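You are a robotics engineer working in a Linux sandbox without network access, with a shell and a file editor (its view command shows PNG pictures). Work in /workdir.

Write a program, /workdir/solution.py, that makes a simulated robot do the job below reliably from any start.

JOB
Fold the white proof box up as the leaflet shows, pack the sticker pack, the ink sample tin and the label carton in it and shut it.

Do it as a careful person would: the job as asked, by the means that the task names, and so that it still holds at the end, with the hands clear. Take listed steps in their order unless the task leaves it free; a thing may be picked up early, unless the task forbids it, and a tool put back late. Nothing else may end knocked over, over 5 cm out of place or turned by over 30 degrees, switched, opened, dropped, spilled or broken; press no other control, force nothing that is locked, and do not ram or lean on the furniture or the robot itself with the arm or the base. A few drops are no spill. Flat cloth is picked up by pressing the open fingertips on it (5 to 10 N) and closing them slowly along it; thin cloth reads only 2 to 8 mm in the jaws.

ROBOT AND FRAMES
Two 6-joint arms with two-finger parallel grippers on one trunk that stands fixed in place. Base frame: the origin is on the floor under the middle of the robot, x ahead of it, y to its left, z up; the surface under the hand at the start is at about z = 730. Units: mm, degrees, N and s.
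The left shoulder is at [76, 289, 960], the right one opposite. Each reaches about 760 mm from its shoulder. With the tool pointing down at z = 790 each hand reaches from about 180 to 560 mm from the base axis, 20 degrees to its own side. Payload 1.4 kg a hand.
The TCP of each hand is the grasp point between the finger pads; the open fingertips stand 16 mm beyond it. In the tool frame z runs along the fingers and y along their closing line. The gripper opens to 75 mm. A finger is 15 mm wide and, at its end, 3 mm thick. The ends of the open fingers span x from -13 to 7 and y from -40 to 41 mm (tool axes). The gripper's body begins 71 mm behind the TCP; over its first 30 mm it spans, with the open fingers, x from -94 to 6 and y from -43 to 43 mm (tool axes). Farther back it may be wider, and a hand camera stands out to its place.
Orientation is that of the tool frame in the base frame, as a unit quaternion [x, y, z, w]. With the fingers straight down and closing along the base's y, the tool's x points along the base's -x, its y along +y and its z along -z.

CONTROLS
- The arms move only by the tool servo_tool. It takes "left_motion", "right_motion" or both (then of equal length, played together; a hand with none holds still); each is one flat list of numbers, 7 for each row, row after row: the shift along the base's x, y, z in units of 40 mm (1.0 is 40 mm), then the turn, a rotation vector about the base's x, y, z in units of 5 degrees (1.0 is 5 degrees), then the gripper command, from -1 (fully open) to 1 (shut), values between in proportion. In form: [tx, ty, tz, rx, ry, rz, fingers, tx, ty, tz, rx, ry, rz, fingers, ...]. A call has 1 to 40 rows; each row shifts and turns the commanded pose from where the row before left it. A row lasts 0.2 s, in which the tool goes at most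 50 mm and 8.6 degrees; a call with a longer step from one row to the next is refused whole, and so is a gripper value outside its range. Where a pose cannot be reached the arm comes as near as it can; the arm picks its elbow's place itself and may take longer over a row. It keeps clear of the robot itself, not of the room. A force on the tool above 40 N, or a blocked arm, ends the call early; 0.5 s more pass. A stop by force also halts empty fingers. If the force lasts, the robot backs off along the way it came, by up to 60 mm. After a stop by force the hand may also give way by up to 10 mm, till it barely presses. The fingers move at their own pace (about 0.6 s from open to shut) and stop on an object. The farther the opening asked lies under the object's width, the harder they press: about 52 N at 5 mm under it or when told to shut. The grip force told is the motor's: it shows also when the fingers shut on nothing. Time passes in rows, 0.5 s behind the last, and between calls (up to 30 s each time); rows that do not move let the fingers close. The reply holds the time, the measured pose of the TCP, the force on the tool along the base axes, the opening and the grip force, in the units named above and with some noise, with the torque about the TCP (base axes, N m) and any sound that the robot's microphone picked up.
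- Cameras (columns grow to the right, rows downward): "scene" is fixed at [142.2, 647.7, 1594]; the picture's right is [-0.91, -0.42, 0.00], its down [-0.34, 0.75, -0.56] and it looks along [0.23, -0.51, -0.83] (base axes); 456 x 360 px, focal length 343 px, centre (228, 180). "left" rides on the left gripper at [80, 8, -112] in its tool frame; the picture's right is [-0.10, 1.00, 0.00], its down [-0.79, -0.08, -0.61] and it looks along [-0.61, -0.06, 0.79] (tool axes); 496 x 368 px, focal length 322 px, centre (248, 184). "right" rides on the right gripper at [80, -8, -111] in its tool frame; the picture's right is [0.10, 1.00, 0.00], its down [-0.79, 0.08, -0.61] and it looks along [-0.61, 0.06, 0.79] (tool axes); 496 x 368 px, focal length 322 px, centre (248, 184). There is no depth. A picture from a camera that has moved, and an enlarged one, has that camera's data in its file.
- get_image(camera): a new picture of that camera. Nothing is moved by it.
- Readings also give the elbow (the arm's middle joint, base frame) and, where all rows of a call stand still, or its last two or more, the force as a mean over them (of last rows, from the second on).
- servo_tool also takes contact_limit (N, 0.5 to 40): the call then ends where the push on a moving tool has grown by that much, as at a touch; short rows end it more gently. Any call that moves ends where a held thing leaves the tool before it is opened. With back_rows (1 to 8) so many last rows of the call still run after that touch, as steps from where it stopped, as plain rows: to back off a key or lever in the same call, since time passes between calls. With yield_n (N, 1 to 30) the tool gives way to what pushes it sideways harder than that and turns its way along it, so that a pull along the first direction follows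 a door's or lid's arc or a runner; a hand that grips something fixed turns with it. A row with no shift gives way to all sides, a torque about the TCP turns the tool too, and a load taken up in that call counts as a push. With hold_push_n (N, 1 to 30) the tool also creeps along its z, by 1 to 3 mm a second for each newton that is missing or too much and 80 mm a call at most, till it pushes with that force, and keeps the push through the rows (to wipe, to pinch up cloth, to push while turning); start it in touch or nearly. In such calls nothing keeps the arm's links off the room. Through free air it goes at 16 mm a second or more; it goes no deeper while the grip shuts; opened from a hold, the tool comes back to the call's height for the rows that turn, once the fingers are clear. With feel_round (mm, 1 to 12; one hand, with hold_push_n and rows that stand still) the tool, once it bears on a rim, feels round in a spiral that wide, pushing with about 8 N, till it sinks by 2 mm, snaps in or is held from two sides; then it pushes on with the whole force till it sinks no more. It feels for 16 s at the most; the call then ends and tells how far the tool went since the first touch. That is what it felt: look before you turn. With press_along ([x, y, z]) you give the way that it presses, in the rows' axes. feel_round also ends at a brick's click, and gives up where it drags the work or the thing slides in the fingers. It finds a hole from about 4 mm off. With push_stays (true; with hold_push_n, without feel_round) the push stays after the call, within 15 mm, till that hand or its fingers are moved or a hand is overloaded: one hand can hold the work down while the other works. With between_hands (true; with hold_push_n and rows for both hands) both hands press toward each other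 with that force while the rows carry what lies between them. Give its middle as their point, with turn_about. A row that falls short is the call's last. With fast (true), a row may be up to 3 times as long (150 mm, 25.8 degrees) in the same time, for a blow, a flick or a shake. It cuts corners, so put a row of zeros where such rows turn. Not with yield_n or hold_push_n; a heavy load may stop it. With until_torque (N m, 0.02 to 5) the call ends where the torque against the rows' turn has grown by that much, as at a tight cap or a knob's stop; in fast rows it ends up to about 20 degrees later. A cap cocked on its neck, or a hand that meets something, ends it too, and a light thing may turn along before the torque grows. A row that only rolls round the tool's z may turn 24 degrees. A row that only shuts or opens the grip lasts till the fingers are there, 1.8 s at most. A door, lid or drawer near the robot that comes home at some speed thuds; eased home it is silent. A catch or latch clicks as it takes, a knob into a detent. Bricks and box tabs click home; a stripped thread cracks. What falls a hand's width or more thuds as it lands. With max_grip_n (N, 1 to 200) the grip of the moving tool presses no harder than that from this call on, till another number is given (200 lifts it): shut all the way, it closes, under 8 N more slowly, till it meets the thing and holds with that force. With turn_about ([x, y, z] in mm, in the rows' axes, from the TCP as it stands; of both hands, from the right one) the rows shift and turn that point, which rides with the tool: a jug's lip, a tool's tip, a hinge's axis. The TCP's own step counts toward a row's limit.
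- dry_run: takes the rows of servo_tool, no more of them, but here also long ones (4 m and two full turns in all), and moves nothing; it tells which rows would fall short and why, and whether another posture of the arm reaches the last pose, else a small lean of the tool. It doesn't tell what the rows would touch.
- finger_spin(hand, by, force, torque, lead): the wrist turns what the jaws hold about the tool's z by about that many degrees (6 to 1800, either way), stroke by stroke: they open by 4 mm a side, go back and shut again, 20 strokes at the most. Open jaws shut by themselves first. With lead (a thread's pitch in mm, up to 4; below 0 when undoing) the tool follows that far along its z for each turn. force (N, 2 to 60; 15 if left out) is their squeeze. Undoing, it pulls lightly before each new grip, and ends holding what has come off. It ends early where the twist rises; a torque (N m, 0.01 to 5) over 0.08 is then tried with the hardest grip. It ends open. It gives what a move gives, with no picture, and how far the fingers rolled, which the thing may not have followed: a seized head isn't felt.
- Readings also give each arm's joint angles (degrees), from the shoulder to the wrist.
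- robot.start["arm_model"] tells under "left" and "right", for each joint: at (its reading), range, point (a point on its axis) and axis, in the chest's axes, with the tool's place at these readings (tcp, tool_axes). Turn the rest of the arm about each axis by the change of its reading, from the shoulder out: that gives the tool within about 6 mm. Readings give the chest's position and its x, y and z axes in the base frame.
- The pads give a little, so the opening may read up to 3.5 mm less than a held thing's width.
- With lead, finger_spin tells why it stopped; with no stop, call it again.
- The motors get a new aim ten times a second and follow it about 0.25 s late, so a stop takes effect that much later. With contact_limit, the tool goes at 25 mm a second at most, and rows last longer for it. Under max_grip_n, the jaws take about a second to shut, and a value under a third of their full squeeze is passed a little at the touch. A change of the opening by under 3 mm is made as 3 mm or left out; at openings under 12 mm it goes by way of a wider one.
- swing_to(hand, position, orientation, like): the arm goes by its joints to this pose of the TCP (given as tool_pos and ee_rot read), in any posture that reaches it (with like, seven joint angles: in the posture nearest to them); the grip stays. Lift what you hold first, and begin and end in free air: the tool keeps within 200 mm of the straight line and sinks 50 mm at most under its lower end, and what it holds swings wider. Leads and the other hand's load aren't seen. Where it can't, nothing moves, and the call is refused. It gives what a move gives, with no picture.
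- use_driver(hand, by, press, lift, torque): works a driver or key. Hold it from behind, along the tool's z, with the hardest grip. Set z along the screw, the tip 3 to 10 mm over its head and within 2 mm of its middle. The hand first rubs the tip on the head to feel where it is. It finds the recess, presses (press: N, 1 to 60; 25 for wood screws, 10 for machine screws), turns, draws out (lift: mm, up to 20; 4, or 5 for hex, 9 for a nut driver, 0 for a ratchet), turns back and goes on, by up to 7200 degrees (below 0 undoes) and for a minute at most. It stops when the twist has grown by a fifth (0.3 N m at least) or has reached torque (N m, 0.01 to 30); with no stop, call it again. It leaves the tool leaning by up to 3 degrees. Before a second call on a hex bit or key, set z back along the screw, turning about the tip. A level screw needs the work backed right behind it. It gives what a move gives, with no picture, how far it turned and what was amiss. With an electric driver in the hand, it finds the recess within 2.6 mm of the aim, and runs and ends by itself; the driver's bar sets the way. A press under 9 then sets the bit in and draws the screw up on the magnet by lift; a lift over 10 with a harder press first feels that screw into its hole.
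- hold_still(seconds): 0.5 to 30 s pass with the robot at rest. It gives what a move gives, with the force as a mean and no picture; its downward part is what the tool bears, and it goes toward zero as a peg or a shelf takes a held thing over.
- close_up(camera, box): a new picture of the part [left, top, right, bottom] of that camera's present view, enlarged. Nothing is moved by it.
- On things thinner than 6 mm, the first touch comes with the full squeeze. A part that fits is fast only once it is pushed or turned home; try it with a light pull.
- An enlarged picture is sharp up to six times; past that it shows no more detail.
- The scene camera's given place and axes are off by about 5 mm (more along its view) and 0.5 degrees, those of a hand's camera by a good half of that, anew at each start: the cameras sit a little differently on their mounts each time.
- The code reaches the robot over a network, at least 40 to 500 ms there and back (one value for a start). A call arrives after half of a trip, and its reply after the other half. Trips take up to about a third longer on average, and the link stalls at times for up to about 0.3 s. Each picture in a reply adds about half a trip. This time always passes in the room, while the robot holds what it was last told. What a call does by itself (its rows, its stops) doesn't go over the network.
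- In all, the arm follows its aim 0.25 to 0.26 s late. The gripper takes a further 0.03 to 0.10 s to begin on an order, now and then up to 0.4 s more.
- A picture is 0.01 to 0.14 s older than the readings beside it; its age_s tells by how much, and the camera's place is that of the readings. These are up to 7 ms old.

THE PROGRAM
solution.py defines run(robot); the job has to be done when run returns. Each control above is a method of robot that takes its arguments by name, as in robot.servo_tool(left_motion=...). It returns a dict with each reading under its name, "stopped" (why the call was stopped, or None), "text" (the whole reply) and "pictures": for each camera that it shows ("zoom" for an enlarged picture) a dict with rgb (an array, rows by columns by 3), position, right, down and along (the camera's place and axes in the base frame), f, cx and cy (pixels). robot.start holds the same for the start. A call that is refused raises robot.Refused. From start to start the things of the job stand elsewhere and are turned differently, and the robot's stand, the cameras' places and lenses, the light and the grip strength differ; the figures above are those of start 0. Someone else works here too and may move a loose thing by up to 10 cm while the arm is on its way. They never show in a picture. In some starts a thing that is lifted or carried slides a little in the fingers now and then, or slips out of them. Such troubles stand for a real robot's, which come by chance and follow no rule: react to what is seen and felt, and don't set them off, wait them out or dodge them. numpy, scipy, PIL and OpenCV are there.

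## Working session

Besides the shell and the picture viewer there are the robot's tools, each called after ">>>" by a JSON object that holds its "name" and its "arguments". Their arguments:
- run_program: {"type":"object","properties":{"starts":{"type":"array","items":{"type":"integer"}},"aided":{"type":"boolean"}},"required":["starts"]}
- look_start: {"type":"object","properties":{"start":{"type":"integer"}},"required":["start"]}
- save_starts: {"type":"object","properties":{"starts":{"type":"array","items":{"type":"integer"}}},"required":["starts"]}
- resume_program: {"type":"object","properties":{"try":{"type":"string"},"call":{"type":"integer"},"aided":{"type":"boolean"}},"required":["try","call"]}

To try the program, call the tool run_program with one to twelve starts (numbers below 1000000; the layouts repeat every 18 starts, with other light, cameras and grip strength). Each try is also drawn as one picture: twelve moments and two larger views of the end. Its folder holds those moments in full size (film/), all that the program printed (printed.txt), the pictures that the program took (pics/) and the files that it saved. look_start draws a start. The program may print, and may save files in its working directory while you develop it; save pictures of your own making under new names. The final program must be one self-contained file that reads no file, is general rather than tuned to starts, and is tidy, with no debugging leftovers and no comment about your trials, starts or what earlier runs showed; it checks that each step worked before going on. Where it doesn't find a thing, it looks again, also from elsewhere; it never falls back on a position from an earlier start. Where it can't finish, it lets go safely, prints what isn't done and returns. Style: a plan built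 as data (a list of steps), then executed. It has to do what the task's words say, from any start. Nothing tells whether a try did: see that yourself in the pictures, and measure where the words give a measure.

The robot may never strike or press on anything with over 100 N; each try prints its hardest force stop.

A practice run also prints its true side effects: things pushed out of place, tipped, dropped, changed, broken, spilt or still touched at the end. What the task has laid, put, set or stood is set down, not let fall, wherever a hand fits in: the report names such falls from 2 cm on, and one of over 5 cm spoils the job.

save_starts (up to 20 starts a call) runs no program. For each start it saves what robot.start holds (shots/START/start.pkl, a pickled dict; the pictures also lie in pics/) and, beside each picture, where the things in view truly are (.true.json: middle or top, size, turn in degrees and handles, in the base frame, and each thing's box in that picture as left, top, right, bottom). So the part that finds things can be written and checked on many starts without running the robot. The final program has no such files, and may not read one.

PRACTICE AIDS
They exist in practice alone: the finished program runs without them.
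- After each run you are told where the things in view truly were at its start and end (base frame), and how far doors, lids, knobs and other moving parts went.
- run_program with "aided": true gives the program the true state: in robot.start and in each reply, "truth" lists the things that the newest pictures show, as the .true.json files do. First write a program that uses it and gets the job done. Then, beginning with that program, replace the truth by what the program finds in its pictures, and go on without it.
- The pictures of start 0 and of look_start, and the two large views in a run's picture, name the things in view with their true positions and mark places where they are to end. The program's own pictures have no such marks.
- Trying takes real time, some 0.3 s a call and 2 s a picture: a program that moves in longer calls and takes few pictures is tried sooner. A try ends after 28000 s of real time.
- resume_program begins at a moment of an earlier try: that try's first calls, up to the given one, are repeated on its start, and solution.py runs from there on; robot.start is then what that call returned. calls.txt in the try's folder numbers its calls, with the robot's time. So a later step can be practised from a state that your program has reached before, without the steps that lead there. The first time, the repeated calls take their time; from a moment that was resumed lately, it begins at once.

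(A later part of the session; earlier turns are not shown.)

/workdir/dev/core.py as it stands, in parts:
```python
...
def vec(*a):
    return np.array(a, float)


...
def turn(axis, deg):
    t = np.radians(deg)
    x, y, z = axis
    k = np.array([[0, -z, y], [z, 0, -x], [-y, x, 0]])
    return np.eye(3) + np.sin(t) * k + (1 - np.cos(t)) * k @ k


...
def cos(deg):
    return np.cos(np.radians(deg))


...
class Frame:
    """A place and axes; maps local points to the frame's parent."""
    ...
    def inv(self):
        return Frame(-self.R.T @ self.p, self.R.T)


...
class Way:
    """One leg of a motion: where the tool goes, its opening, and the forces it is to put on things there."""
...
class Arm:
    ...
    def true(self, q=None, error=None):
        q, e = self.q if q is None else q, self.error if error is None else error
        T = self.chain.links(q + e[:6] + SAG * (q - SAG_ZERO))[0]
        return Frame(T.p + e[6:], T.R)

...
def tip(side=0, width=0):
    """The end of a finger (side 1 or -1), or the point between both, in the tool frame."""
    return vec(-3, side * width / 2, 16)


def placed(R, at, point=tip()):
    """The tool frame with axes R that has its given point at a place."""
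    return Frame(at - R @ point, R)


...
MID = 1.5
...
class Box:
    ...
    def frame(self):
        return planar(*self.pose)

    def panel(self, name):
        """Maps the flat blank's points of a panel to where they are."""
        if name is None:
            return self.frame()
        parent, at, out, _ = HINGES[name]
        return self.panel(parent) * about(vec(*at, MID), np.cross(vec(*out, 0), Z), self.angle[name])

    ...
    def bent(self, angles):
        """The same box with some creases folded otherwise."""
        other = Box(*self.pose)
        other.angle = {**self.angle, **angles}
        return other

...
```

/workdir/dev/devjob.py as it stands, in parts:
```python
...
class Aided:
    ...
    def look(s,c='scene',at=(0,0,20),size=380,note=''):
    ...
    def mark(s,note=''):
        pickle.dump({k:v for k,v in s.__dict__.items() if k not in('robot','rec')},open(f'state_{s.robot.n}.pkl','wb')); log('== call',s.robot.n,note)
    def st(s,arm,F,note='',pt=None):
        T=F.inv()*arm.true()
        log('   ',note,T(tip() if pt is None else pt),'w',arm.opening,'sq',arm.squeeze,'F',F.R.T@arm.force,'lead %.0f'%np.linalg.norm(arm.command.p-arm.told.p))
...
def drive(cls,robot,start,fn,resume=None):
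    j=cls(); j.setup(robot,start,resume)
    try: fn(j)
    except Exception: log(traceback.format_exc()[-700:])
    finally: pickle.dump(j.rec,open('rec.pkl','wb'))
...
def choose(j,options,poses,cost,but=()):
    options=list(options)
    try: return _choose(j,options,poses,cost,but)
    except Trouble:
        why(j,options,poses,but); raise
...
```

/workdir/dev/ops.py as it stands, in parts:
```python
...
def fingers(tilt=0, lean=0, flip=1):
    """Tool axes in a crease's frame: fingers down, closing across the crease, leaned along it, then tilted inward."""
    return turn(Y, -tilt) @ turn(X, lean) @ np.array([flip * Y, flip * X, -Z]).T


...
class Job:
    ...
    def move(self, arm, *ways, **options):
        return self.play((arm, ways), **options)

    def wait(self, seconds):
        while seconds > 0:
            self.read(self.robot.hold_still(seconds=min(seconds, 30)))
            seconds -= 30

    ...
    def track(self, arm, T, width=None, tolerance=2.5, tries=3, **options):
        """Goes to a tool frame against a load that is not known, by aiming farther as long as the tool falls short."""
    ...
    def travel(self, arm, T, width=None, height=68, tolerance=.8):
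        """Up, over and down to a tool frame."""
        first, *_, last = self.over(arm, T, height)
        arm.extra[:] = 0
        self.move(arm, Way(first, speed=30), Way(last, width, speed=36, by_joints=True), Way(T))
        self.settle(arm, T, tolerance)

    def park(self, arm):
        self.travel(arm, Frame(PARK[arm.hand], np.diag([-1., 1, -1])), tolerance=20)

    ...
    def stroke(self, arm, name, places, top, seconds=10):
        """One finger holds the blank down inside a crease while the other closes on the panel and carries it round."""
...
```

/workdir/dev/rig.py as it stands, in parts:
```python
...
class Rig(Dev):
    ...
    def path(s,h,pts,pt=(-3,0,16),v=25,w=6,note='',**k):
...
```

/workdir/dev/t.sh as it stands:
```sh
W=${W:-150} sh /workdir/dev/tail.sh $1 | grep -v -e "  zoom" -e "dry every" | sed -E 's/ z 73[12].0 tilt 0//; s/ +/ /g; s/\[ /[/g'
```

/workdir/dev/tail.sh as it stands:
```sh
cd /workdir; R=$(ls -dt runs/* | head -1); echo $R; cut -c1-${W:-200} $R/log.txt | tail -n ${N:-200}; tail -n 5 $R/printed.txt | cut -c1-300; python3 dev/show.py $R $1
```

>>> {"name": "resume_program", "arguments": {"try": "057_start13", "call": 253, "aided": true}}

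```text
start 13: the program ran to its end; ended at 863 s after 196 calls; force stops 0; side effects: none; picture: runs/063_start13/film.png
truly, at the start (base frame, mm): white proof box middle [362.0, 59.0, 731.0], turned -11.0 degrees; sticker pack middle [306.0, -268.0, 749.0], turned -82.0 degrees; white proof box inside top [362.0, 61.0, 733.0], turned -11.0 degrees; ink sample tin middle [394.0, -265.0, 753.0], turned -85.0 degrees; label carton middle [483.0, -249.0, 752.0], turned -89.0 degrees; white proof box left side middle [247.0, 81.0, 731.0], turned to 0.0 degrees (shut 90.0, open 0.0); proofs board middle [398.0, -260.0, 737.0], turned -85.0 degrees; white proof box left front ear middle [226.0, -29.0, 731.0], turned to -0.0 degrees (shut 90.0, open 0.0); white proof box front wall middle [340.0, -51.0, 731.0], turned to -0.0 degrees (shut 90.0, open 0.0); white proof box inner wall middle [330.0, -106.0, 731.0], turned to -0.0 degrees (shut 90.0, open 0.0); white proof box wall top middle [335.0, -79.0, 731.0], turned to -0.0 degrees (shut 90.0, open 0.0); white proof box left back ear middle [269.0, 190.0, 731.0], turned to 0.0 degrees (shut 90.0, open 0.0); white proof box back wall middle [383.0, 169.0, 731.0], turned to -0.0 degrees (shut 90.0, open 0.0); white proof box right side middle [476.0, 37.0, 731.0], turned to 0.0 degrees (shut 90.0, open 0.0); white proof box right front ear middle [455.0, -74.0, 731.0], turned to -0.0 degrees (shut 90.0, open 0.0); white proof box right back ear middle [497.0, 146.0, 731.0], turned to 0.0 degrees (shut 90.0, open 0.0)
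truly, at the end (base frame, mm): white proof box middle [393.0, 131.0, 732.0], turned -5.0 degrees; sticker pack middle [306.0, -268.0, 749.0], turned -82.0 degrees; white proof box inside top [393.0, 133.0, 733.0], turned -5.0 degrees; ink sample tin middle [394.0, -265.0, 753.0], turned -85.0 degrees; label carton middle [483.0, -249.0, 752.0], turned -89.0 degrees; white proof box lid flap middle [420.0, 427.0, 752.0], turned to 98.2 degrees (shut 90.0, open 0.0); white proof box lid middle [413.0, 349.0, 731.0], turned to 0.0 degrees (shut 90.0, open 0.0); white proof box right lid wing middle [506.0, 343.0, 750.0], turned to 70.9 degrees (shut 90.0, open 0.0); white proof box left lid wing middle [308.0, 362.0, 737.0], turned to 15.6 degrees (shut 90.0, open 0.0); white proof box back wall middle [403.0, 243.0, 731.0], turned to -0.0 degrees (shut 90.0, open 0.0); white proof box right back ear middle [465.0, 213.0, 757.0], turned to 80.9 degrees (shut 90.0, open 0.0); white proof box left back ear middle [337.0, 223.0, 757.0], turned to 83.1 degrees (shut 90.0, open 0.0); white proof box right side middle [484.0, 123.0, 757.0], turned to 89.3 degrees (shut 90.0, open 0.0); white proof box left side middle [301.0, 140.0, 757.0], turned to 89.3 degrees (shut 90.0, open 0.0); proofs board middle [398.0, -260.0, 737.0], turned -85.0 degrees; white proof box wall top middle [385.0, 48.0, 782.0], turned to 89.8 degrees (shut 90.0, open 0.0)
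truly, parts that move: white proof box left side turns from 90 (shut) to 0 (open) degrees: 0 at the start, 0 to 89.4 on the way, 89.3 at the end; white proof box left front ear turns from 90 (shut) to 0 (open) degrees: -0 at the start, -0 to -0 on the way, -0 at the end; white proof box front wall turns from 90 (shut) to 0 (open) degrees: -0 at the start, -0 to 89.4 on the way, 89.4 at the end; white proof box inner wall turns from 90 (shut) to 0 (open) degrees: -0 at the start, -0 to 89.2 on the way, 89.2 at the end; white proof box wall top turns from 90 (shut) to 0 (open) degrees: -0 at the start, -0 to 89.9 on the way, 89.8 at the end; white proof box left back ear turns from 90 (shut) to 0 (open) degrees: 0 at the start, 0 to 83.6 on the way, 83.1 at the end; white proof box back wall turns from 90 (shut) to 0 (open) degrees: -0 at the start, -0.1 to -0 on the way, -0 at the end; white proof box right side turns from 90 (shut) to 0 (open) degrees: 0 at the start, 0 to 89.4 on the way, 89.3 at the end
```

```bash
cd /workdir; sh dev/t.sh
```

```text
runs/063_start13
 choose 12 left (30, 0)
 slid [-1.2 212.6 -0.6] w 74.2 sq 0.1 F [-4.4 -4.5 14. ] lead 23
 pic0 slid [379. 187.7 -8.7] 
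== call 259 
 choose 12 left (0, -1, 46)
 pinch 67 [-29.7 1.3 -4.3] w 62.1 sq 13.9 F [3.5 -0.2 22.5] lead 80
 top [74.3 54.2 44.8] [-32.3 -1. -7.3] w 28.8 sq 0.0 F [2.6 0.8 16.8] lead 116
 pic1 top [380.1 188. -8.7] RW=7
 pic2 done [380.1 188. -8.7] 
 choose 12 left (0, -1, 46)
 pinch 67 [-31.3 3. -4.6] w 62.7 sq 14.7 F [4.1 0.8 22.1] lead 80
 !! 273 stopped in row 14 (left hand): the arm was blocked (hand on something outside); the commanded pose is now the measured one
 top [80.6 51.9 45.1] [-18.1 2.2 1.4] w 32.0 sq 0.0 F [-0.6 -0.9 1.6] lead 0
 pic3 top [371.9 186.2 -6.8] RW=29
 pic4 done [372.1 186.1 -6.6] 
 choose 12 left (0, -1, 46)
 pinch 67 [-29.2 2.1 -2.8] w 60.8 sq 7.6 F [0.8 1.5 18.5] lead 43
 top [100.8 44.9 44.7] [-34.1 2.2 -4.6] w 33.3 sq 8.6 F [5. 0.6 14.4] lead 103
 pic5 top [358.1 185.1 -4.5] RW=74
 pic6 done [357.1 184.7 -4.5] RW=40
 choose 12 left (0, -1, 46)
 pinch 67 [-30.7 2.4 -1.9] w 49.0 sq 3.6 F [-2.1 0. 13.7] lead 30
 top [118. 37.2 45.6] [-40.7 3.2 -6.7] w 22.4 sq 0.0 F [5. -0.6 15.1] lead 95
 pic7 top [353. 185.4 -4.2] RW=126
 pic8 done [352.3 185.4 -4.2] RW=71
 choose 12 left (0, -1, 0)
 top [161. 22.3 29.6] [-48.1 3.9 -5.6] w 21.1 sq 0.0 F [2.9 0.8 16. ] lead 104
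 pic9 top [348. 183.1 -2.1] RW=117
 pic10 done [348. 182.8 -2.1] RW=71
 choose 12 left (0, -1, 0)
 top [161. 22.3 29.6] [-45.7 1.7 -5.9] w 21.4 sq 0.0 F [1.2 0.8 19.8] lead 107
 pic11 top [346.2 181.4 -0.8] RW=123
 pic12 done [346. 181.1 -0.5] RW=71
== call 323 
 choose 12 left (0, 1, 46)
 !! 328 left hand out of reach, approached as far as the arm can: row 6 (row 6: the arm would meet the robot's body; short by 5.0 mm and 1.0 degrees)
 pinch 67 [-17.5 -1.5 -0.3] w 64.6 sq 11.2 F [4. 0.1 11.8] lead 13
 top [74.1 54.2 44.8] [-34.9 -2.5 1. ] w 26.2 sq 0.1 F [9.7 1.2 12.5] lead 70
 pic13 top [354. 181.1 -1.6] LW=2
 pic14 done [354. 181.1 -1.6] 
 choose 12 left (20, 1, 46)
 !! 340 left hand out of reach, approached as far as the arm can: row 7 (row 7: the arm would meet the robot's body; short by 4.0 mm and 1.0 degrees)
 pinch 67 [-17.4 18.1 -1. ] w 64.6 sq 9.9 F [4.1 -2.3 18.7] lead 29
 top [75.6 53.7 44.9] [-21.5 17.7 0.7] w 27.5 sq 0.1 F [4.3 -0.2 12.2] lead 74
 pic15 top [357. 181.8 -2.1] LW=19
 pic16 done [357. 181.8 -2.1] 
 choose 11.1 left (20, 1, 46)
 pinch 67 [-8.4 18.2 -0.6] w 58.2 sq 7.8 F [-0.5 -1.8 14.5] lead 39
 top [89.1 49.4 44.7] [-15.7 14.6 0.9] w 25.9 sq 0.1 F [8. 2.2 11.1] lead 70
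 pic17 top [363. 182.3 -3.7] LW=20
 pic18 done [363.1 182. -3.9] 
 choose 8.9 left (20, 1, 46)
 pinch 67 [-7.4 19.7 -0.4] w 57.9 sq 6.2 F [0.7 0.6 12.5] lead 39
 top [90. 49.1 44.7] [-23.4 13.8 0.8] w 37.8 sq 5.2 F [7.9 2.4 15. ] lead 71
 pic19 top [380.9 182.1 -6.3] LW=50
 pic20 done [381.2 182.1 -6.3] LW=22
 choose 5.5 left (20, -1, 46)
 pinch 67 [-12. 27.1 -1.3] w 58.9 sq 7.9 F [-1. -0.1 17.4] lead 61
 top [93.8 47.6 45.8] [-20.3 27.1 0.3] w 35.8 sq 9.1 F [6.4 -0.6 16.6] lead 77
 pic21 top [395. 178.2 -8.2] LW=69
 pic22 done [395.9 177.8 -7.9] LW=36
 choose 11.5 left (20, 1, 36)
 pinch 67 [-18.5 17. -1.7] w 49.9 sq 2.5 F [-1.3 1.4 14.5] lead 54
 top [95.5 47.9 35.6] [-20.5 16.2 -0.4] w 25.9 sq 0.1 F [7. 2.1 12.6] lead 58
 pic23 top [391.1 179.2 -7.1] LW=15
 pic24 done [392.3 178.3 -7.4] LW=16
== call 393 
 choose 12 left (20, 1, 46)
 pinch 67 [-24.7 18.9 -1.6] w 64.3 sq 15.0 F [1.1 -0.1 18.8] lead 56
 top [76.3 53.4 45.5] [-24. 19.2 1.1] w 36.5 sq 0.1 F [5.4 -2.8 13.1] lead 74
 pic25 top [392.9 168.2 -6.8] FL=21
 pic26 done [393.1 167.1 -6.6] 
 choose 12 left (20, 1, 46)
 pinch 67 [-25.9 19.4 -0.8] w 66.2 sq 6.9 F [1.8 -2.9 15.3] lead 40
 top [93.2 47.7 45.2] [-23.4 19.8 1.6] w 36.8 sq 9.0 F [5.6 -3. 12.1] lead 69
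 pic27 top [393.3 146.6 -5.8] FL=62
 pic28 done [393.2 146. -5.8] FL=29
 choose 12 left (20, 1, 46)
 pinch 67 [-27.3 17.4 -0.8] w 64.6 sq 7.8 F [1.1 -2.2 15.3] lead 38
 top [102.7 44. 45.4] [-21.6 17.4 1.6] w 26.2 sq 0.1 F [4.9 -0. 13.7] lead 68
 pic29 top [394.1 143.6 -5.5] FL=111
 pic30 done [393.8 141.9 -5.5] FL=62
 choose 12 left (0, 1, 0)
 top [172.9 18.3 17.2] [-36.8 0.9 -1.1] w 18.2 sq 2.1 F [0.8 0.7 18.6] lead 69
 pic31 top [393.1 131.9 -5.5] FL=136
 pic32 done [392.9 130.9 -5.3] FL=81
 choose 12 left (0, 1, 0)
 top [172.9 18.3 17.2] [-39.3 -1.6 -1.5] w 17.9 sq 0.0 F [0.1 0.5 19.7] lead 66
 pic33 top [392.8 131.9 -5.5] FL=164
 pic34 done [393. 131.5 -5.2] FL=98
== call 449 
```

```bash
cd /workdir; cat >> dev/ops.py <<'E'

    def lid_pose(self, yaw, v, z, lean, u=0):
        """Closed fingertips at a place over the box's middle line, the hand leaning toward the back."""
        return self.box.frame() * placed(turn(X, -lean) @ turn(Z, yaw) @ fingers(), vec(u, v, z))

    def grip_front(self, arm):
        def pose(arm, yaw, z):
            return self.lid_pose(yaw, -83.3, z, 0)
        o = self.choose(product([arm], (90, 270)), lambda *o: [pose(*o, 80), pose(*o, 14)], lambda a, y: 0)
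        self.travel(arm, pose(*o, 62), 36, tolerance=2)
        self.move(arm, Way(pose(*o, 16), speed=15), Way(None, 0, rows=5), max_grip_n=22)
        self.move(arm, Way(pose(*o, 16), push=[(tip(), -8 * Z)]))

    def lift_lid(self, arm, top=55):
        flap = self.box.angle['lid flap']

        def pose(arm, flip, wall, up=0):
            R = np.array([np.cross(flip * Z, -Y), flip * Z, -Y]).T
            return self.box.bent({'back wall': wall, 'lid flap': flap - .15 * wall}).panel('lid flap') * placed(R, vec(0, 299.5 + 14 + up, MID))
        o = self.choose(product([arm], (1, -1)), lambda *o: [pose(*o, 0, 40), pose(*o, 0), pose(*o, top / 2), pose(*o, top)], lambda a, f: 0)
        self.travel(arm, pose(*o, 0, 36), 30, tolerance=2)
        self.move(arm, Way(pose(*o, 0), speed=15), Way(None, 0, rows=5), max_grip_n=16)
        for a in np.linspace(0, top, 4)[1:]:
            self.move(arm, *[Way(pose(*o, b), rows=1) for b in np.linspace(a - top / 3, a, 6)[1:]])
            self.st(arm, self.box.frame(), f'lift {a:.0f}'); self.look()
        self.wait(10)
        self.move(arm, *[Way(pose(*o, b), rows=1) for b in np.linspace(top, .55 * top, 6)], Way(None, 30, rows=4), Way(pose(*o, .55 * top, 40)))
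        self.look(note='lifted')
E
cat > solution.py <<'E'
import sys
sys.path.insert(0,'/workdir/dev')
from devjob import *
def run(robot): drive(J,robot,13,go,('058_start13',343))
def go(j):
    L,R=j.arms['left'],j.arms['right']
    j.park(R)
    for _ in range(6):
        if j.box.angle['lid flap']>96: break
        j.stroke(L,'lid flap',(-20,0,20),174)
    j.mark()
    if 'M' in type(j.robot.r).__name__: j.box.angle['lid flap']=98
    j.grip_front(R); j.mark()
    j.lift_lid(L); j.mark()
E
python3 dev/mock.py 13 | grep -v dry | uniq
```

```text
   choose 12 left (20, 1, 46)
== call 398 
   choose 9.6 right (90,)
== call 402 
   choose 12 left (-1,)
== call 414 
```

>>> {"name": "resume_program", "arguments": {"try": "058_start13", "call": 343, "aided": true}}

```text
start 13: the program ran to its end; ended at 778 s after 54 calls; force stops 0; side effects: proof box front is still touched; proof box inner is still touched; proof box flap is still touched; picture: runs/064_start13/film.png
truly, at the start (base frame, mm): white proof box middle [362.0, 59.0, 731.0], turned -11.0 degrees; sticker pack middle [306.0, -268.0, 749.0], turned -82.0 degrees; white proof box inside top [362.0, 61.0, 733.0], turned -11.0 degrees; ink sample tin middle [394.0, -265.0, 753.0], turned -85.0 degrees; label carton middle [483.0, -249.0, 752.0], turned -89.0 degrees; white proof box left side middle [247.0, 81.0, 731.0], turned to 0.0 degrees (shut 90.0, open 0.0); proofs board middle [398.0, -260.0, 737.0], turned -85.0 degrees; white proof box left front ear middle [226.0, -29.0, 731.0], turned to -0.0 degrees (shut 90.0, open 0.0); white proof box front wall middle [340.0, -51.0, 731.0], turned to -0.0 degrees (shut 90.0, open 0.0); white proof box inner wall middle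 [330.0, -106.0, 731.0], turned to -0.0 degrees (shut 90.0, open 0.0); white proof box wall top middle [335.0, -79.0, 731.0], turned to -0.0 degrees (shut 90.0, open 0.0); white proof box left back ear middle [269.0, 190.0, 731.0], turned to 0.0 degrees (shut 90.0, open 0.0); white proof box back wall middle [383.0, 169.0, 731.0], turned to -0.0 degrees (shut 90.0, open 0.0); white proof box right side middle [476.0, 37.0, 731.0], turned to 0.0 degrees (shut 90.0, open 0.0); white proof box right front ear middle [455.0, -74.0, 731.0], turned to -0.0 degrees (shut 90.0, open 0.0); white proof box right back ear middle [497.0, 146.0, 731.0], turned to 0.0 degrees (shut 90.0, open 0.0)
truly, at the end (base frame, mm): white proof box middle [364.0, 144.0, 734.0], turned -6.0 degrees; sticker pack middle [306.0, -268.0, 749.0], turned -82.0 degrees; white proof box inside top [364.0, 146.0, 736.0], turned -6.0 degrees; ink sample tin middle [394.0, -265.0, 753.0], turned -85.0 degrees; label carton middle [483.0, -249.0, 752.0], turned -89.0 degrees; white proof box lid flap middle [387.0, 371.0, 891.0], turned to 90.1 degrees (shut 90.0, open 0.0); white proof box front wall middle [354.0, 58.0, 757.0], turned to 90.5 degrees (shut 90.0, open 0.0); white proof box wall top middle [355.0, 61.0, 782.0], turned to 89.8 degrees (shut 90.0, open 0.0); white proof box lid middle [383.0, 331.0, 817.0], turned to 23.0 degrees (shut 90.0, open 0.0); white proof box left lid wing middle [295.0, 328.0, 833.0], turned to 89.7 degrees (shut 90.0, open 0.0); white proof box right lid wing middle [473.0, 310.0, 833.0], turned to 77.1 degrees (shut 90.0, open 0.0); white proof box left side middle [272.0, 153.0, 759.0], turned to 89.3 degrees (shut 90.0, open 0.0); white proof box right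 side middle [455.0, 134.0, 759.0], turned to 89.2 degrees (shut 90.0, open 0.0); white proof box left back ear middle [309.0, 236.0, 762.0], turned to 83.0 degrees (shut 90.0, open 0.0); white proof box right back ear middle [436.0, 224.0, 762.0], turned to 81.4 degrees (shut 90.0, open 0.0); white proof box back wall middle [375.0, 253.0, 747.0], turned to 22.5 degrees (shut 90.0, open 0.0)
truly, parts that move: white proof box left side turns from 90 (shut) to 0 (open) degrees: 0 at the start, 0 to 89.4 on the way, 89.3 at the end; white proof box left front ear turns from 90 (shut) to 0 (open) degrees: -0 at the start, -0 to -0 on the way, -0 at the end; white proof box front wall turns from 90 (shut) to 0 (open) degrees: -0 at the start, -0 to 90.5 on the way, 90.5 at the end; white proof box inner wall turns from 90 (shut) to 0 (open) degrees: -0 at the start, -0 to -0 on the way, -0 at the end; white proof box wall top turns from 90 (shut) to 0 (open) degrees: -0 at the start, -0 to 89.9 on the way, 89.8 at the end; white proof box left back ear turns from 90 (shut) to 0 (open) degrees: 0 at the start, 0 to 83.6 on the way, 83 at the end; white proof box back wall turns from 90 (shut) to 0 (open) degrees: -0 at the start, -0.1 to 22.5 on the way, 22.5 at the end; white proof box right side turns from 90 (shut) to 0 (open) degrees: 0 at the start, 0 to 89.4 on the way, 89.2 at the end
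```

```bash
cd /workdir; sh dev/t.sh "range(len(rec)-4,len(rec))" | grep -v -e pinch -e choose
```

```text
runs/064_start13
 top [76.2 53.4 45.5] [-20.7 18.8 1.2] w 43.5 sq 3.5 F [5.4 -1. 14.6] lead 75
 pic0 top [363.9 162.2 -6.8] FL=48
 pic1 done [363.9 161.2 -6.8] FL=23
 top [94.8 47.1 45. ] [-20.7 19.4 1.7] w 35.8 sq 7.3 F [6. -1.9 15. ] lead 67
 pic2 top [363.9 144.1 -6.3] FL=68
 pic3 done [363.9 142.1 -6.3] FL=36
 top [111.7 40.1 44.9] [-34.8 21.3 0.2] w 24.6 sq 0.1 F [1.2 -0.5 21. ] lead 67
 pic4 top [363.9 142.1 -6.3] FL=131
 pic5 done [363.9 142.1 -6.3] FL=75
 top [174. 18.1 15.7] [-38.5 1.6 -1.6] w 16.6 sq 0.1 F [-1.1 -1.5 23.5] lead 65
 pic6 top [363.9 142.1 -6.3] FL=165
 pic7 done [363.9 142.1 -6.3] FL=99
== call 385 
== call 390 
 lift 18 [0.3 285. 78.7] w 2.6 sq 17.7 F [1. 2.1 -1.7] lead 7
 pic8 [364. 144. -6.] z 733.0 tilt 1 FW=90 BW=10 LID=8 FL=94
 lift 37 [1.2 233. 154.6] w 2.6 sq 18.4 F [-1.5 3.1 -0.6] lead 3
 pic9 [364. 144. -6.] z 734.0 tilt 2 BW=22 LID=23 FL=90
(L); j.mark()
 ~~~~~~~~~~^^^
 File "/workdir/dev/ops.py", line 333, in lift_lid
 self.move(arm, *[Way(pose(*o, b), rows=1) for b in np.linspace(a - top / 3, a, 6)[1:]])
 ~~~~~~~~~^^^^^^^^^^^^^^^^^^^^^^^^^^^^^^^^^^^^^^^^^^^^^^^^^^^^^^^^^^^^^^^^^^^^^^^^^^^^^^
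 File "/workdir/dev/ops.py", line 66, in move
 return self.play((arm, ways), **options)
 ~~~~~~~~~^^^^^^^^^^^^^^^^^^^^^^^^
 File "/workdir/dev/ops.py", line 48, in play
 rows = {arm.hand: arm.rows(ways) for arm, ways in parts}
 ~~~~~~~~^^^^^^
 File "/workdir/dev/core.py", line 190, in rows
 raise Trouble(f'the {self.hand} hand does not reach')
core.Trouble: the left hand does not reach
```

View /tmp/m.png

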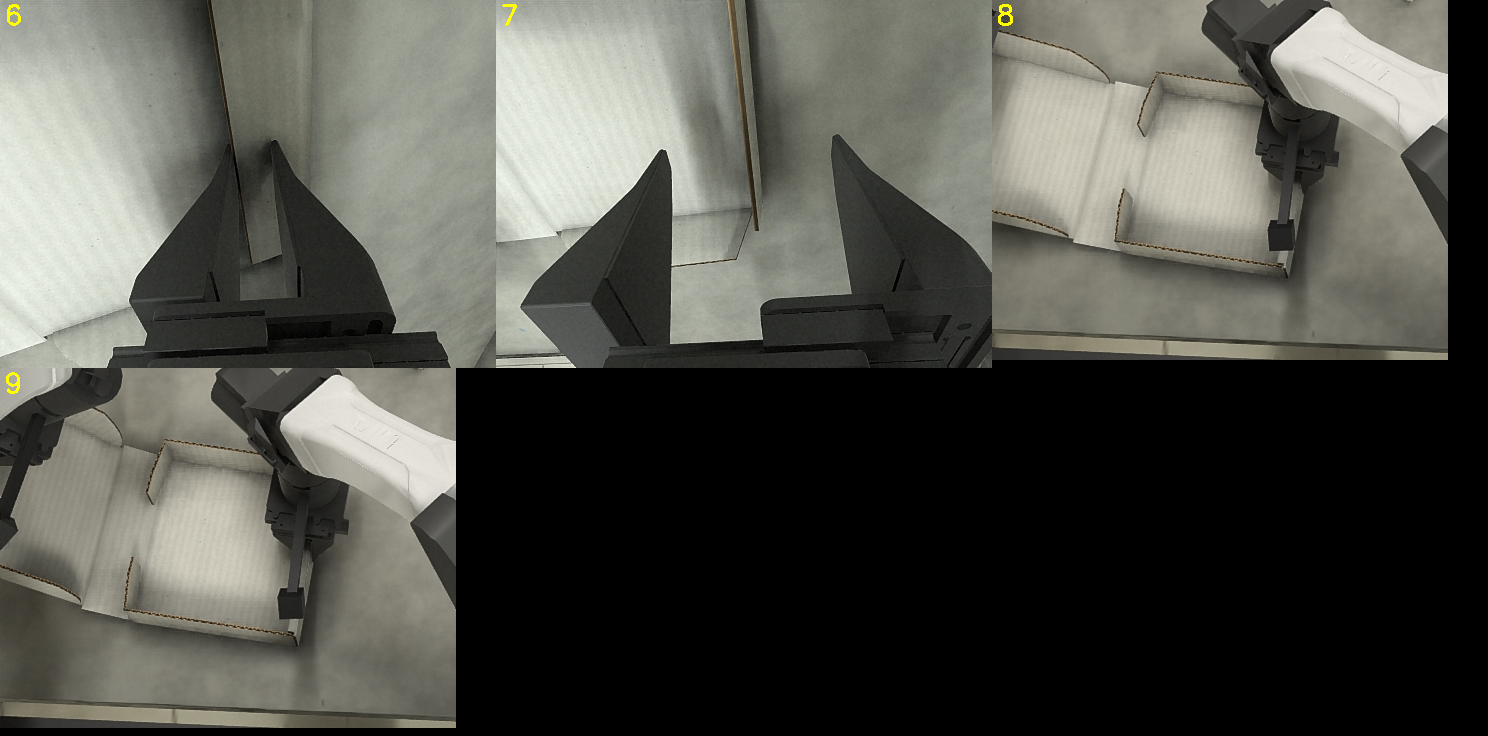

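```bash
cd /workdir; cat >> dev/ops.py <<'E'

    def raise_lid(self, arm):
        def pose(arm, yaw, lean, wall, lid, a, off=0):
            spot = self.box.bent({'back wall': wall, 'lid': lid}).panel('lid')((0, 136.4 + a, -off))
            return self.lid_pose(yaw, *self.box.frame().inv()(spot)[1:], lean)
        wall, lid = self.box.angle['back wall'], self.box.angle['lid']
        path = [(wall, lid, 185, 22), (wall, lid, 148, 14), *[(a, a, 148) for a in np.arange((wall + lid) / 2 + 5, 50, 8)],
                (56, 48, 140), (64, 42, 110), (74, 36, 80), (84, 32, 55), (90, 34, 40)]
        o = self.choose(product([arm], range(0, 360, 30), (30, 35, 40, 45)), lambda *o: [pose(*o, *p) for p in path[::2]],
                        lambda a, y, l: .2 * abs(l - 40) + 4 * abs(cos(y)), but=['lid', 'lid flap', 'left lid wing', 'right lid wing'])
        self.travel(arm, pose(*o, *path[0]), 0, height=150, tolerance=3)
        for p in path[1:]:
            self.track(arm, pose(*o, *p), tolerance=4)
            self.st(arm, self.box.frame(), f'{np.round(p)}'); self.look()
        self.wait(10)
        self.move(arm, Way(pose(*o, 60, 25, 50, 15)))
        arm.extra[:] = 0
        self.look(note='raised')
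        self.o = o[1:]

    def back_front(self, arm):
        def pose(arm, yaw, lean, z):
            return self.lid_pose(yaw, -92, z, lean)
        o = self.choose(product([arm], range(0, 360, 30), (-20, -30, -40)), lambda *o: [pose(*o, 80), pose(*o, 25)], lambda a, y, l: .2 * abs(l + 30))
        T = arm.true()
        self.move(arm, Way(T, 36, rows=4), Way(Frame(T.p + 55 * Z, T.R)), max_grip_n=200)
        self.travel(arm, Frame(pose(*o, 25).p - 10 * self.box.frame().R[:, 1], pose(*o, 25).R), 0, tolerance=3)
        self.move(arm, Way(pose(*o, 25)))

    def shut_lid(self, arm, a=38):
        def pose(lid, a, off=0):
            spot = self.box.bent({'back wall': 90, 'lid': lid}).panel('lid')((0, 136.4 + a, -off))
            return self.lid_pose(self.o[0], *self.box.frame().inv()(spot)[1:], self.o[1] * min(1, (110 - lid) / 70))
        for lid in (22, 30, 38, 46, 54, 62, 70, 78, 85, 92):
            self.track(arm, pose(lid, a), tolerance=3)
            self.st(arm, self.box.frame(), f'{lid}'); self.look()
        self.mark()
        self.wait(10)
        arm.extra[:] = 0
        self.move(arm, Way(pose(92, a, 50)))
        self.look(note='shut')
E
cat > solution.py <<'E'
import sys
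sys.path.insert(0,'/workdir/dev')
from devjob import *
def run(robot): drive(J,robot,13,go,('064_start13',390))
def go(j):
    L,R=j.arms['left'],j.arms['right']
    j.lift_lid(L,39)
    if 'M' in type(j.robot.r).__name__: j.box.angle.update({'lid':12,'back wall':12})
    j.raise_lid(L); j.mark()
    if 'M' in type(j.robot.r).__name__: j.box.angle.update({'lid':25,'back wall':53})
    j.back_front(R); j.mark()
    j.shut_lid(L)
E
python3 dev/mock.py 13 | grep -v dry | uniq
```

```text
   choose 12 left (-1,)
   choose 9.8 left (90, 30)
== call 429 
   choose 12 right (60, -30)
== call 433 
== call 453 
```

>>> {"name": "resume_program", "arguments": {"try": "064_start13", "call": 390, "aided": true}}

```text
start 13: the program ran to its end; ended at 790 s after 10 calls; force stops 0; side effects: proof box front is still touched; proof box inner is still touched; proof box flap is still touched; picture: runs/065_start13/film.png
truly, at the start (base frame, mm): white proof box middle [362.0, 59.0, 731.0], turned -11.0 degrees; sticker pack middle [306.0, -268.0, 749.0], turned -82.0 degrees; white proof box inside top [362.0, 61.0, 733.0], turned -11.0 degrees; ink sample tin middle [394.0, -265.0, 753.0], turned -85.0 degrees; label carton middle [483.0, -249.0, 752.0], turned -89.0 degrees; white proof box left side middle [247.0, 81.0, 731.0], turned to 0.0 degrees (shut 90.0, open 0.0); proofs board middle [398.0, -260.0, 737.0], turned -85.0 degrees; white proof box left front ear middle [226.0, -29.0, 731.0], turned to -0.0 degrees (shut 90.0, open 0.0); white proof box front wall middle [340.0, -51.0, 731.0], turned to -0.0 degrees (shut 90.0, open 0.0); white proof box inner wall middle [330.0, -106.0, 731.0], turned to -0.0 degrees (shut 90.0, open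 0.0); white proof box wall top middle [335.0, -79.0, 731.0], turned to -0.0 degrees (shut 90.0, open 0.0); white proof box left back ear middle [269.0, 190.0, 731.0], turned to 0.0 degrees (shut 90.0, open 0.0); white proof box back wall middle [383.0, 169.0, 731.0], turned to -0.0 degrees (shut 90.0, open 0.0); white proof box right side middle [476.0, 37.0, 731.0], turned to 0.0 degrees (shut 90.0, open 0.0); white proof box right front ear middle [455.0, -74.0, 731.0], turned to -0.0 degrees (shut 90.0, open 0.0); white proof box right back ear middle [497.0, 146.0, 731.0], turned to 0.0 degrees (shut 90.0, open 0.0)
truly, at the end (base frame, mm): white proof box middle [364.0, 144.0, 734.0], turned -6.0 degrees; sticker pack middle [306.0, -268.0, 749.0], turned -82.0 degrees; white proof box inside top [364.0, 146.0, 736.0], turned -6.0 degrees; ink sample tin middle [394.0, -265.0, 753.0], turned -85.0 degrees; label carton middle [483.0, -249.0, 752.0], turned -89.0 degrees; white proof box lid flap middle [386.0, 353.0, 903.0], turned to 89.1 degrees (shut 90.0, open 0.0); white proof box front wall middle [354.0, 57.0, 757.0], turned to 90.5 degrees (shut 90.0, open 0.0); white proof box wall top middle [355.0, 60.0, 782.0], turned to 89.8 degrees (shut 90.0, open 0.0); white proof box lid middle [383.0, 322.0, 825.0], turned to 29.1 degrees (shut 90.0, open 0.0); white proof box left lid wing middle [295.0, 317.0, 839.0], turned to 89.7 degrees (shut 90.0, open 0.0); white proof box right lid wing middle [472.0, 299.0, 839.0], turned to 77.1 degrees (shut 90.0, open 0.0); white proof box left side middle [272.0, 153.0, 759.0], turned to 89.3 degrees (shut 90.0, open 0.0); white proof box right side middle [455.0, 133.0, 759.0], turned to 89.2 degrees (shut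 90.0, open 0.0); white proof box left back ear middle [309.0, 236.0, 762.0], turned to 83.0 degrees (shut 90.0, open 0.0); white proof box right back ear middle [437.0, 223.0, 763.0], turned to 81.9 degrees (shut 90.0, open 0.0); white proof box back wall middle [375.0, 253.0, 748.0], turned to 23.5 degrees (shut 90.0, open 0.0)
truly, parts that move: white proof box left side turns from 90 (shut) to 0 (open) degrees: 0 at the start, 0 to 89.3 on the way, 89.3 at the end; white proof box left front ear turns from 90 (shut) to 0 (open) degrees: -0 at the start, -0 to -0 on the way, -0 at the end; white proof box front wall turns from 90 (shut) to 0 (open) degrees: -0 at the start, -0 to 90.5 on the way, 90.5 at the end; white proof box inner wall turns from 90 (shut) to 0 (open) degrees: -0 at the start, -0 to -0 on the way, -0 at the end; white proof box wall top turns from 90 (shut) to 0 (open) degrees: -0 at the start, -0 to 89.9 on the way, 89.8 at the end; white proof box left back ear turns from 90 (shut) to 0 (open) degrees: 0 at the start, 0 to 83.5 on the way, 83 at the end; white proof box back wall turns from 90 (shut) to 0 (open) degrees: -0 at the start, -0.1 to 23.5 on the way, 23.5 at the end; white proof box right side turns from 90 (shut) to 0 (open) degrees: 0 at the start, 0 to 89.4 on the way, 89.2 at the end
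```

```bash
cd /workdir; sh dev/t.sh "list(range(3,len(rec),2))[:11]+[len(rec)-1]"
```

```text
runs/065_start13
 choose 12 left (-1,)
 lift 13 [-0.9 290.8 59.7] w 2.6 sq 18.2 F [-0.7 1.1 -1.6] lead 6
 pic0 [364. 144. -6.] z 732.0 tilt 1 BW=7 LID=6 FL=95
 lift 26 [1.2 262.9 119.2] w 2.6 sq 18.1 F [2.1 0.4 -1.4] lead 7
 pic1 [364. 144. -6.] z 734.0 tilt 1 BW=18 LID=13 FL=93
 lift 39 [1. 215.9 167.3] w 2.6 sq 17.7 F [-2.6 2.3 -1. ] lead 2
 pic2 [364. 144. -6.] z 734.0 tilt 2 BW=24 LID=29 FL=89
arm, *[Way(pose(*o, b), rows=1) for b in np.linspace(top, .55 * top, 6)], Way(None, 30, rows=4), Way(pose(*o, .55 * top, 40)))
 ~~~~~~~~~^^^^^^^^^^^^^^^^^^^^^^^^^^^^^^^^^^^^^^^^^^^^^^^^^^^^^^^^^^^^^^^^^^^^^^^^^^^^^^^^^^^^^^^^^^^^^^^^^^^^^^^^^^^^^^^^^^^^^^^^^^^^^^^
 File "/workdir/dev/ops.py", line 66, in move
 return self.play((arm, ways), **options)
 ~~~~~~~~~^^^^^^^^^^^^^^^^^^^^^^^^
 File "/workdir/dev/ops.py", line 48, in play
 rows = {arm.hand: arm.rows(ways) for arm, ways in parts}
 ~~~~~~~~^^^^^^
 File "/workdir/dev/core.py", line 190, in rows
 raise Trouble(f'the {self.hand} hand does not reach')
core.Trouble: the left hand does not reach
```

View /tmp/m.png

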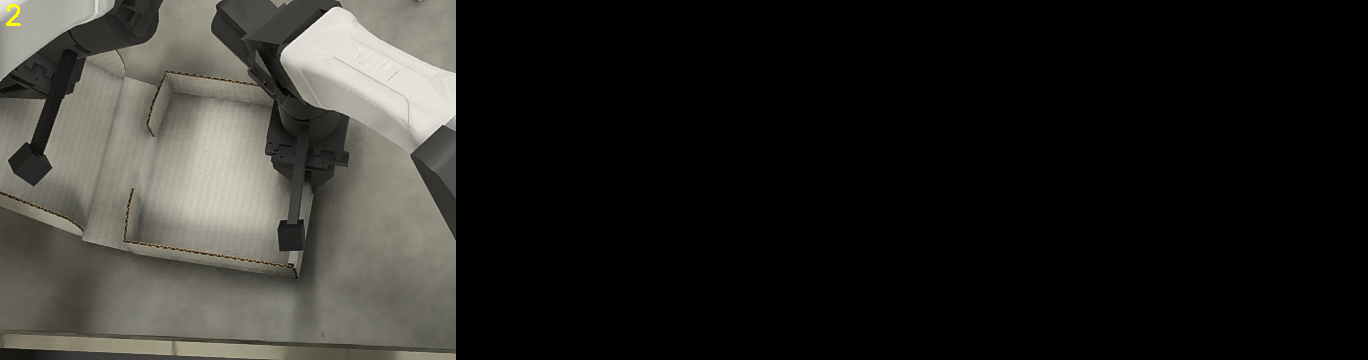

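```bash
cd /workdir; sed -i "s/return self.box.bent({'back wall': wall, 'lid flap': flap - .15 \* wall})/return self.box.bent({'back wall': wall, 'lid': 0, 'lid flap': flap - .05 * wall})/" dev/ops.py; sed -i 's/j.lift_lid(L,39)/j.lift_lid(L,50); j.mark()/' solution.py; python3 dev/mock.py 13 | grep -v dry | uniq
```

```text
   choose 12 left (-1,)
== call 402 
   choose 9.8 left (90, 30)
== call 429 
   choose 12 right (60, -30)
== call 433 
== call 453 
```

>>> {"name": "resume_program", "arguments": {"try": "064_start13", "call": 390, "aided": true}}

```text
start 13: the program ran to its end; ended at 886 s after 101 calls; force stops 1, the hardest at 42 N; side effects: proof box lid is still touched; proof box roll is still touched; picture: runs/066_start13/film.png
truly, at the start (base frame, mm): white proof box middle [362.0, 59.0, 731.0], turned -11.0 degrees; sticker pack middle [306.0, -268.0, 749.0], turned -82.0 degrees; white proof box inside top [362.0, 61.0, 733.0], turned -11.0 degrees; ink sample tin middle [394.0, -265.0, 753.0], turned -85.0 degrees; label carton middle [483.0, -249.0, 752.0], turned -89.0 degrees; white proof box left side middle [247.0, 81.0, 731.0], turned to 0.0 degrees (shut 90.0, open 0.0); proofs board middle [398.0, -260.0, 737.0], turned -85.0 degrees; white proof box left front ear middle [226.0, -29.0, 731.0], turned to -0.0 degrees (shut 90.0, open 0.0); white proof box front wall middle [340.0, -51.0, 731.0], turned to -0.0 degrees (shut 90.0, open 0.0); white proof box inner wall middle [330.0, -106.0, 731.0], turned to -0.0 degrees (shut 90.0, open 0.0); white proof box wall top middle [335.0, -79.0, 731.0], turned to -0.0 degrees (shut 90.0, open 0.0); white proof box left back ear middle [269.0, 190.0, 731.0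], turned to 0.0 degrees (shut 90.0, open 0.0); white proof box back wall middle [383.0, 169.0, 731.0], turned to -0.0 degrees (shut 90.0, open 0.0); white proof box right side middle [476.0, 37.0, 731.0], turned to 0.0 degrees (shut 90.0, open 0.0); white proof box right front ear middle [455.0, -74.0, 731.0], turned to -0.0 degrees (shut 90.0, open 0.0); white proof box right back ear middle [497.0, 146.0, 731.0], turned to 0.0 degrees (shut 90.0, open 0.0)
truly, at the end (base frame, mm): white proof box middle [366.0, 110.0, 731.0], turned -6.0 degrees; sticker pack middle [306.0, -268.0, 749.0], turned -82.0 degrees; white proof box inside top [367.0, 112.0, 733.0], turned -6.0 degrees; white proof box wall top middle [358.0, 28.0, 782.0], turned to 85.3 degrees (shut 90.0, open 0.0); white proof box lid middle [372.0, 161.0, 822.0], turned to 87.8 degrees (shut 90.0, open 0.0); white proof box inner wall middle [359.0, 31.0, 757.0], turned to 93.8 degrees (shut 90.0, open 0.0); white proof box front wall middle [358.0, 24.0, 757.0], turned to 90.5 degrees (shut 90.0, open 0.0); white proof box lid flap middle [364.0, 86.0, 856.0], turned to 92.7 degrees (shut 90.0, open 0.0); white proof box left lid wing middle [286.0, 155.0, 809.0], turned to 98.4 degrees (shut 90.0, open 0.0); white proof box back wall middle [377.0, 211.0, 752.0], turned to 54.1 degrees (shut 90.0, open 0.0); white proof box right lid wing middle [477.0, 149.0, 825.0], turned to -3.8 degrees (shut 90.0, open 0.0); white proof box left back ear middle [286.0, 174.0, 757.0], turned to 168.6 degrees (shut 90.0, open 0.0); white proof box left side middle [275.0, 119.0, 757.0], turned to 89.0 degrees (shut 90.0, open 0.0); white proof box right side middle [458.0, 101.0, 757.0], turned to 89.1 degrees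 (shut 90.0, open 0.0); proofs board middle [398.0, -260.0, 737.0], turned -85.0 degrees; box leaflet middle [733.0, 126.0, 863.0], turned -105.0 degrees
truly, parts that move: white proof box left side turns from 90 (shut) to 0 (open) degrees: 0 at the start, 0 to 89.3 on the way, 89 at the end; white proof box left front ear turns from 90 (shut) to 0 (open) degrees: -0 at the start, -0 to -0 on the way, -0 at the end; white proof box front wall turns from 90 (shut) to 0 (open) degrees: -0 at the start, -0 to 90.6 on the way, 90.5 at the end; white proof box inner wall turns from 90 (shut) to 0 (open) degrees: -0 at the start, -0 to 93.9 on the way, 93.8 at the end; white proof box wall top turns from 90 (shut) to 0 (open) degrees: -0 at the start, -0 to 89.8 on the way, 85.3 at the end; white proof box left back ear turns from 90 (shut) to 0 (open) degrees: 0 at the start, 0 to 172 on the way, 168.6 at the end; white proof box back wall turns from 90 (shut) to 0 (open) degrees: -0 at the start, -0.1 to 68.2 on the way, 54.1 at the end; white proof box right side turns from 90 (shut) to 0 (open) degrees: 0 at the start, 0 to 89.3 on the way, 89.1 at the end
```

```bash
cd /workdir; sh dev/t.sh "list(range(3,len(rec),2))[:11]+[len(rec)-1]"
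```

```text
runs/066_start13
 choose 12 left (-1,)
 lift 17 [-0.7 287. 73.1] w 2.6 sq 17.5 F [3.5 1.7 -0.7] lead 6
 pic0 [364. 144. -6.] z 733.0 tilt 1 FW=90 BW=9 LID=8 FL=96
 lift 33 [1.2 256.7 127.8] w 2.6 sq 18.3 F [0.5 1.6 -1.6] lead 7
 pic1 [364. 144. -6.] z 734.0 tilt 1 BW=20 LID=14 FL=94
 lift 50 [0.7 212.5 170.4] w 2.6 sq 17.8 F [-2.6 2.4 -1.5] lead 2
 pic2 [363. 144. -6.] z 734.0 tilt 2 BW=24 LID=30 FL=89 RBE=82
 pic3 lifted [363. 144. -6.] FW=90 WT=89 BW=5 LID=10 FL=93
== call 402 
 choose 11.3 left (90, 30)
 [5. 10. 148. 14.] [0.1 286.4 26.3] w 0.0 sq 0.0 F [3.1 4.1 -0.9] lead 7
 pic4 [364. 144. -6.] 
 [12. 12. 148.] [-0.8 271.4 68.8] w 0.0 sq 0.1 F [0.3 0. -1.8] lead 10
 pic5 [364. 144. -6.] BW=12 LID=16
 [20. 20. 148.] [-0.1 248.5 111. ] w 0.0 sq 0.0 F [3.4 3.2 -1.9] lead 10
 pic6 [364. 144. -6.] z 733.0 tilt 1 FW=90 BW=19 LID=22
 [28. 28. 148.] [-0.4 216.2 145. ] w 0.0 sq 0.0 F [1.4 2.2 0.2] lead 11
 pic7 [364. 144. -6.] z 733.0 tilt 1 BW=25 LID=30
 [36. 36. 148.] [0.5 174.1 170.5] w 0.0 sq 0.1 F [-0.5 0.8 -1.4] lead 11
 pic8 [364. 143. -6.] z 734.0 tilt 2 BW=30 LID=40 RBE=83
 [44. 44. 148.] [0.6 129.4 185.3] w 0.0 sq 0.1 F [-1.6 0. -1.4] lead 10
 pic9 [364. 143. -6.] z 734.0 tilt 2 BW=40 LID=46 LBE=85 RBE=85
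 [56 48 140] [-1. 82.5 180.9] w 0.0 sq 0.1 F [2.7 2.3 0. ] lead 9
 pic10 [364. 143. -6.] z 733.0 tilt 1 BW=44 LID=60
 [64 42 110] [-2.5 77.9 154.8] w 0.0 sq 0.2 F [-0.6 1.1 0.9] lead 7
 pic11 [364. 143. -6.] z 733.0 tilt 1 LID=66
 [74 36 80] [-1.7 74.5 127.9] w 0.0 sq 0.0 F [-2.7 3.2 8.8] lead 20
 pic12 [364. 143. -6.] LID=72 RW=75
 [84 32 55] [-1. 71.1 109.2] w 0.0 sq 0.6 F [-1. 16.9 29.2] lead 57
 pic13 [363. 141. -6.] BW=48 LID=71 RW=72 LBE=109
 !! 433 stopped in row 2 (left hand): the force on the tool passed its limit at 42 N (the readings are from after the stop); the commanded pose is no
 [90 34 40] [1.1 71.3 91.7] w 0.0 sq 0.5 F [-5.1 11.4 23. ] lead 34
 pic14 [364. 127. -5.] IW=92 LBE=105
 pic15 raised [365. 128. -6.] BW=31 LID=73 RW=62 LBE=96 RBE=85
== call 440 
 choose 12 right (60, -30)
== call 447 
 22 [2.6 73.9 85.3] w 0.0 sq 0.0 F [1.4 2. 0.5] lead 25
 pic16 [366. 110. -6.] WT=85 IW=94 BW=48 LID=71 LBE=108 RBE=86
 30 [-1. 62.7 86.3] w 0.0 sq 0.1 F [-3.5 -0.6 1.8] lead 13
 pic17 [366. 110. -6.] BW=62 LID=75 LW=94 RW=59 LBE=172 RBE=88
 38 [-2.3 63.3 78.9] w 0.0 sq 0.0 F [0.3 0.9 1.7] lead 13
 pic18 [366. 110. -6.] BW=58 LID=84 LW=95 RW=55
 46 [-1.4 62.9 79.1] w 0.0 sq 0.0 F [-2. 1.6 0.4] lead 14
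 pic19 [366. 110. -6.] 
 54 [-1.5 58.3 76.8] w 0.0 sq 0.1 F [-0.8 3.6 0.9] lead 14
 pic20 [366. 110. -6.] BW=60 LID=87 LW=96 RW=50
 62 [-1.4 53.3 71.6] w 0.0 sq 0.0 F [0. 3.8 2.6] lead 11
 pic21 [366. 110. -6.] BW=62 LID=91 LW=98 RW=39
 70 [-1.4 50. 66.2] w 0.0 sq 0.0 F [-4.1 3.7 5.1] lead 10
 pic22 [366. 110. -6.] BW=63 LID=96 LW=99 RW=26
 78 [-1.2 48.3 62. ] w 0.0 sq 0.0 F [-0.7 3.4 6. ] lead 9
 pic23 [366. 110. -6.] BW=64 LID=99 LW=101 RW=12
 85 [-1.1 47.2 58.4] w 0.0 sq 0.1 F [-2.3 1.8 10.2] lead 12
 pic24 [366. 110. -6.] LID=102 LW=104 RW=-2
 92 [-1.6 46.4 54.6] w 0.0 sq 0.2 F [-4.4 2.4 18.1] lead 23
 pic25 [366. 110. -6.] BW=66 LID=104 LW=108 RW=-16 RBE=90
== call 488 
 pic26 shut [366. 110. -6.] BW=54 LID=88 LW=98 RW=-4 LBE=169 RBE=87
```

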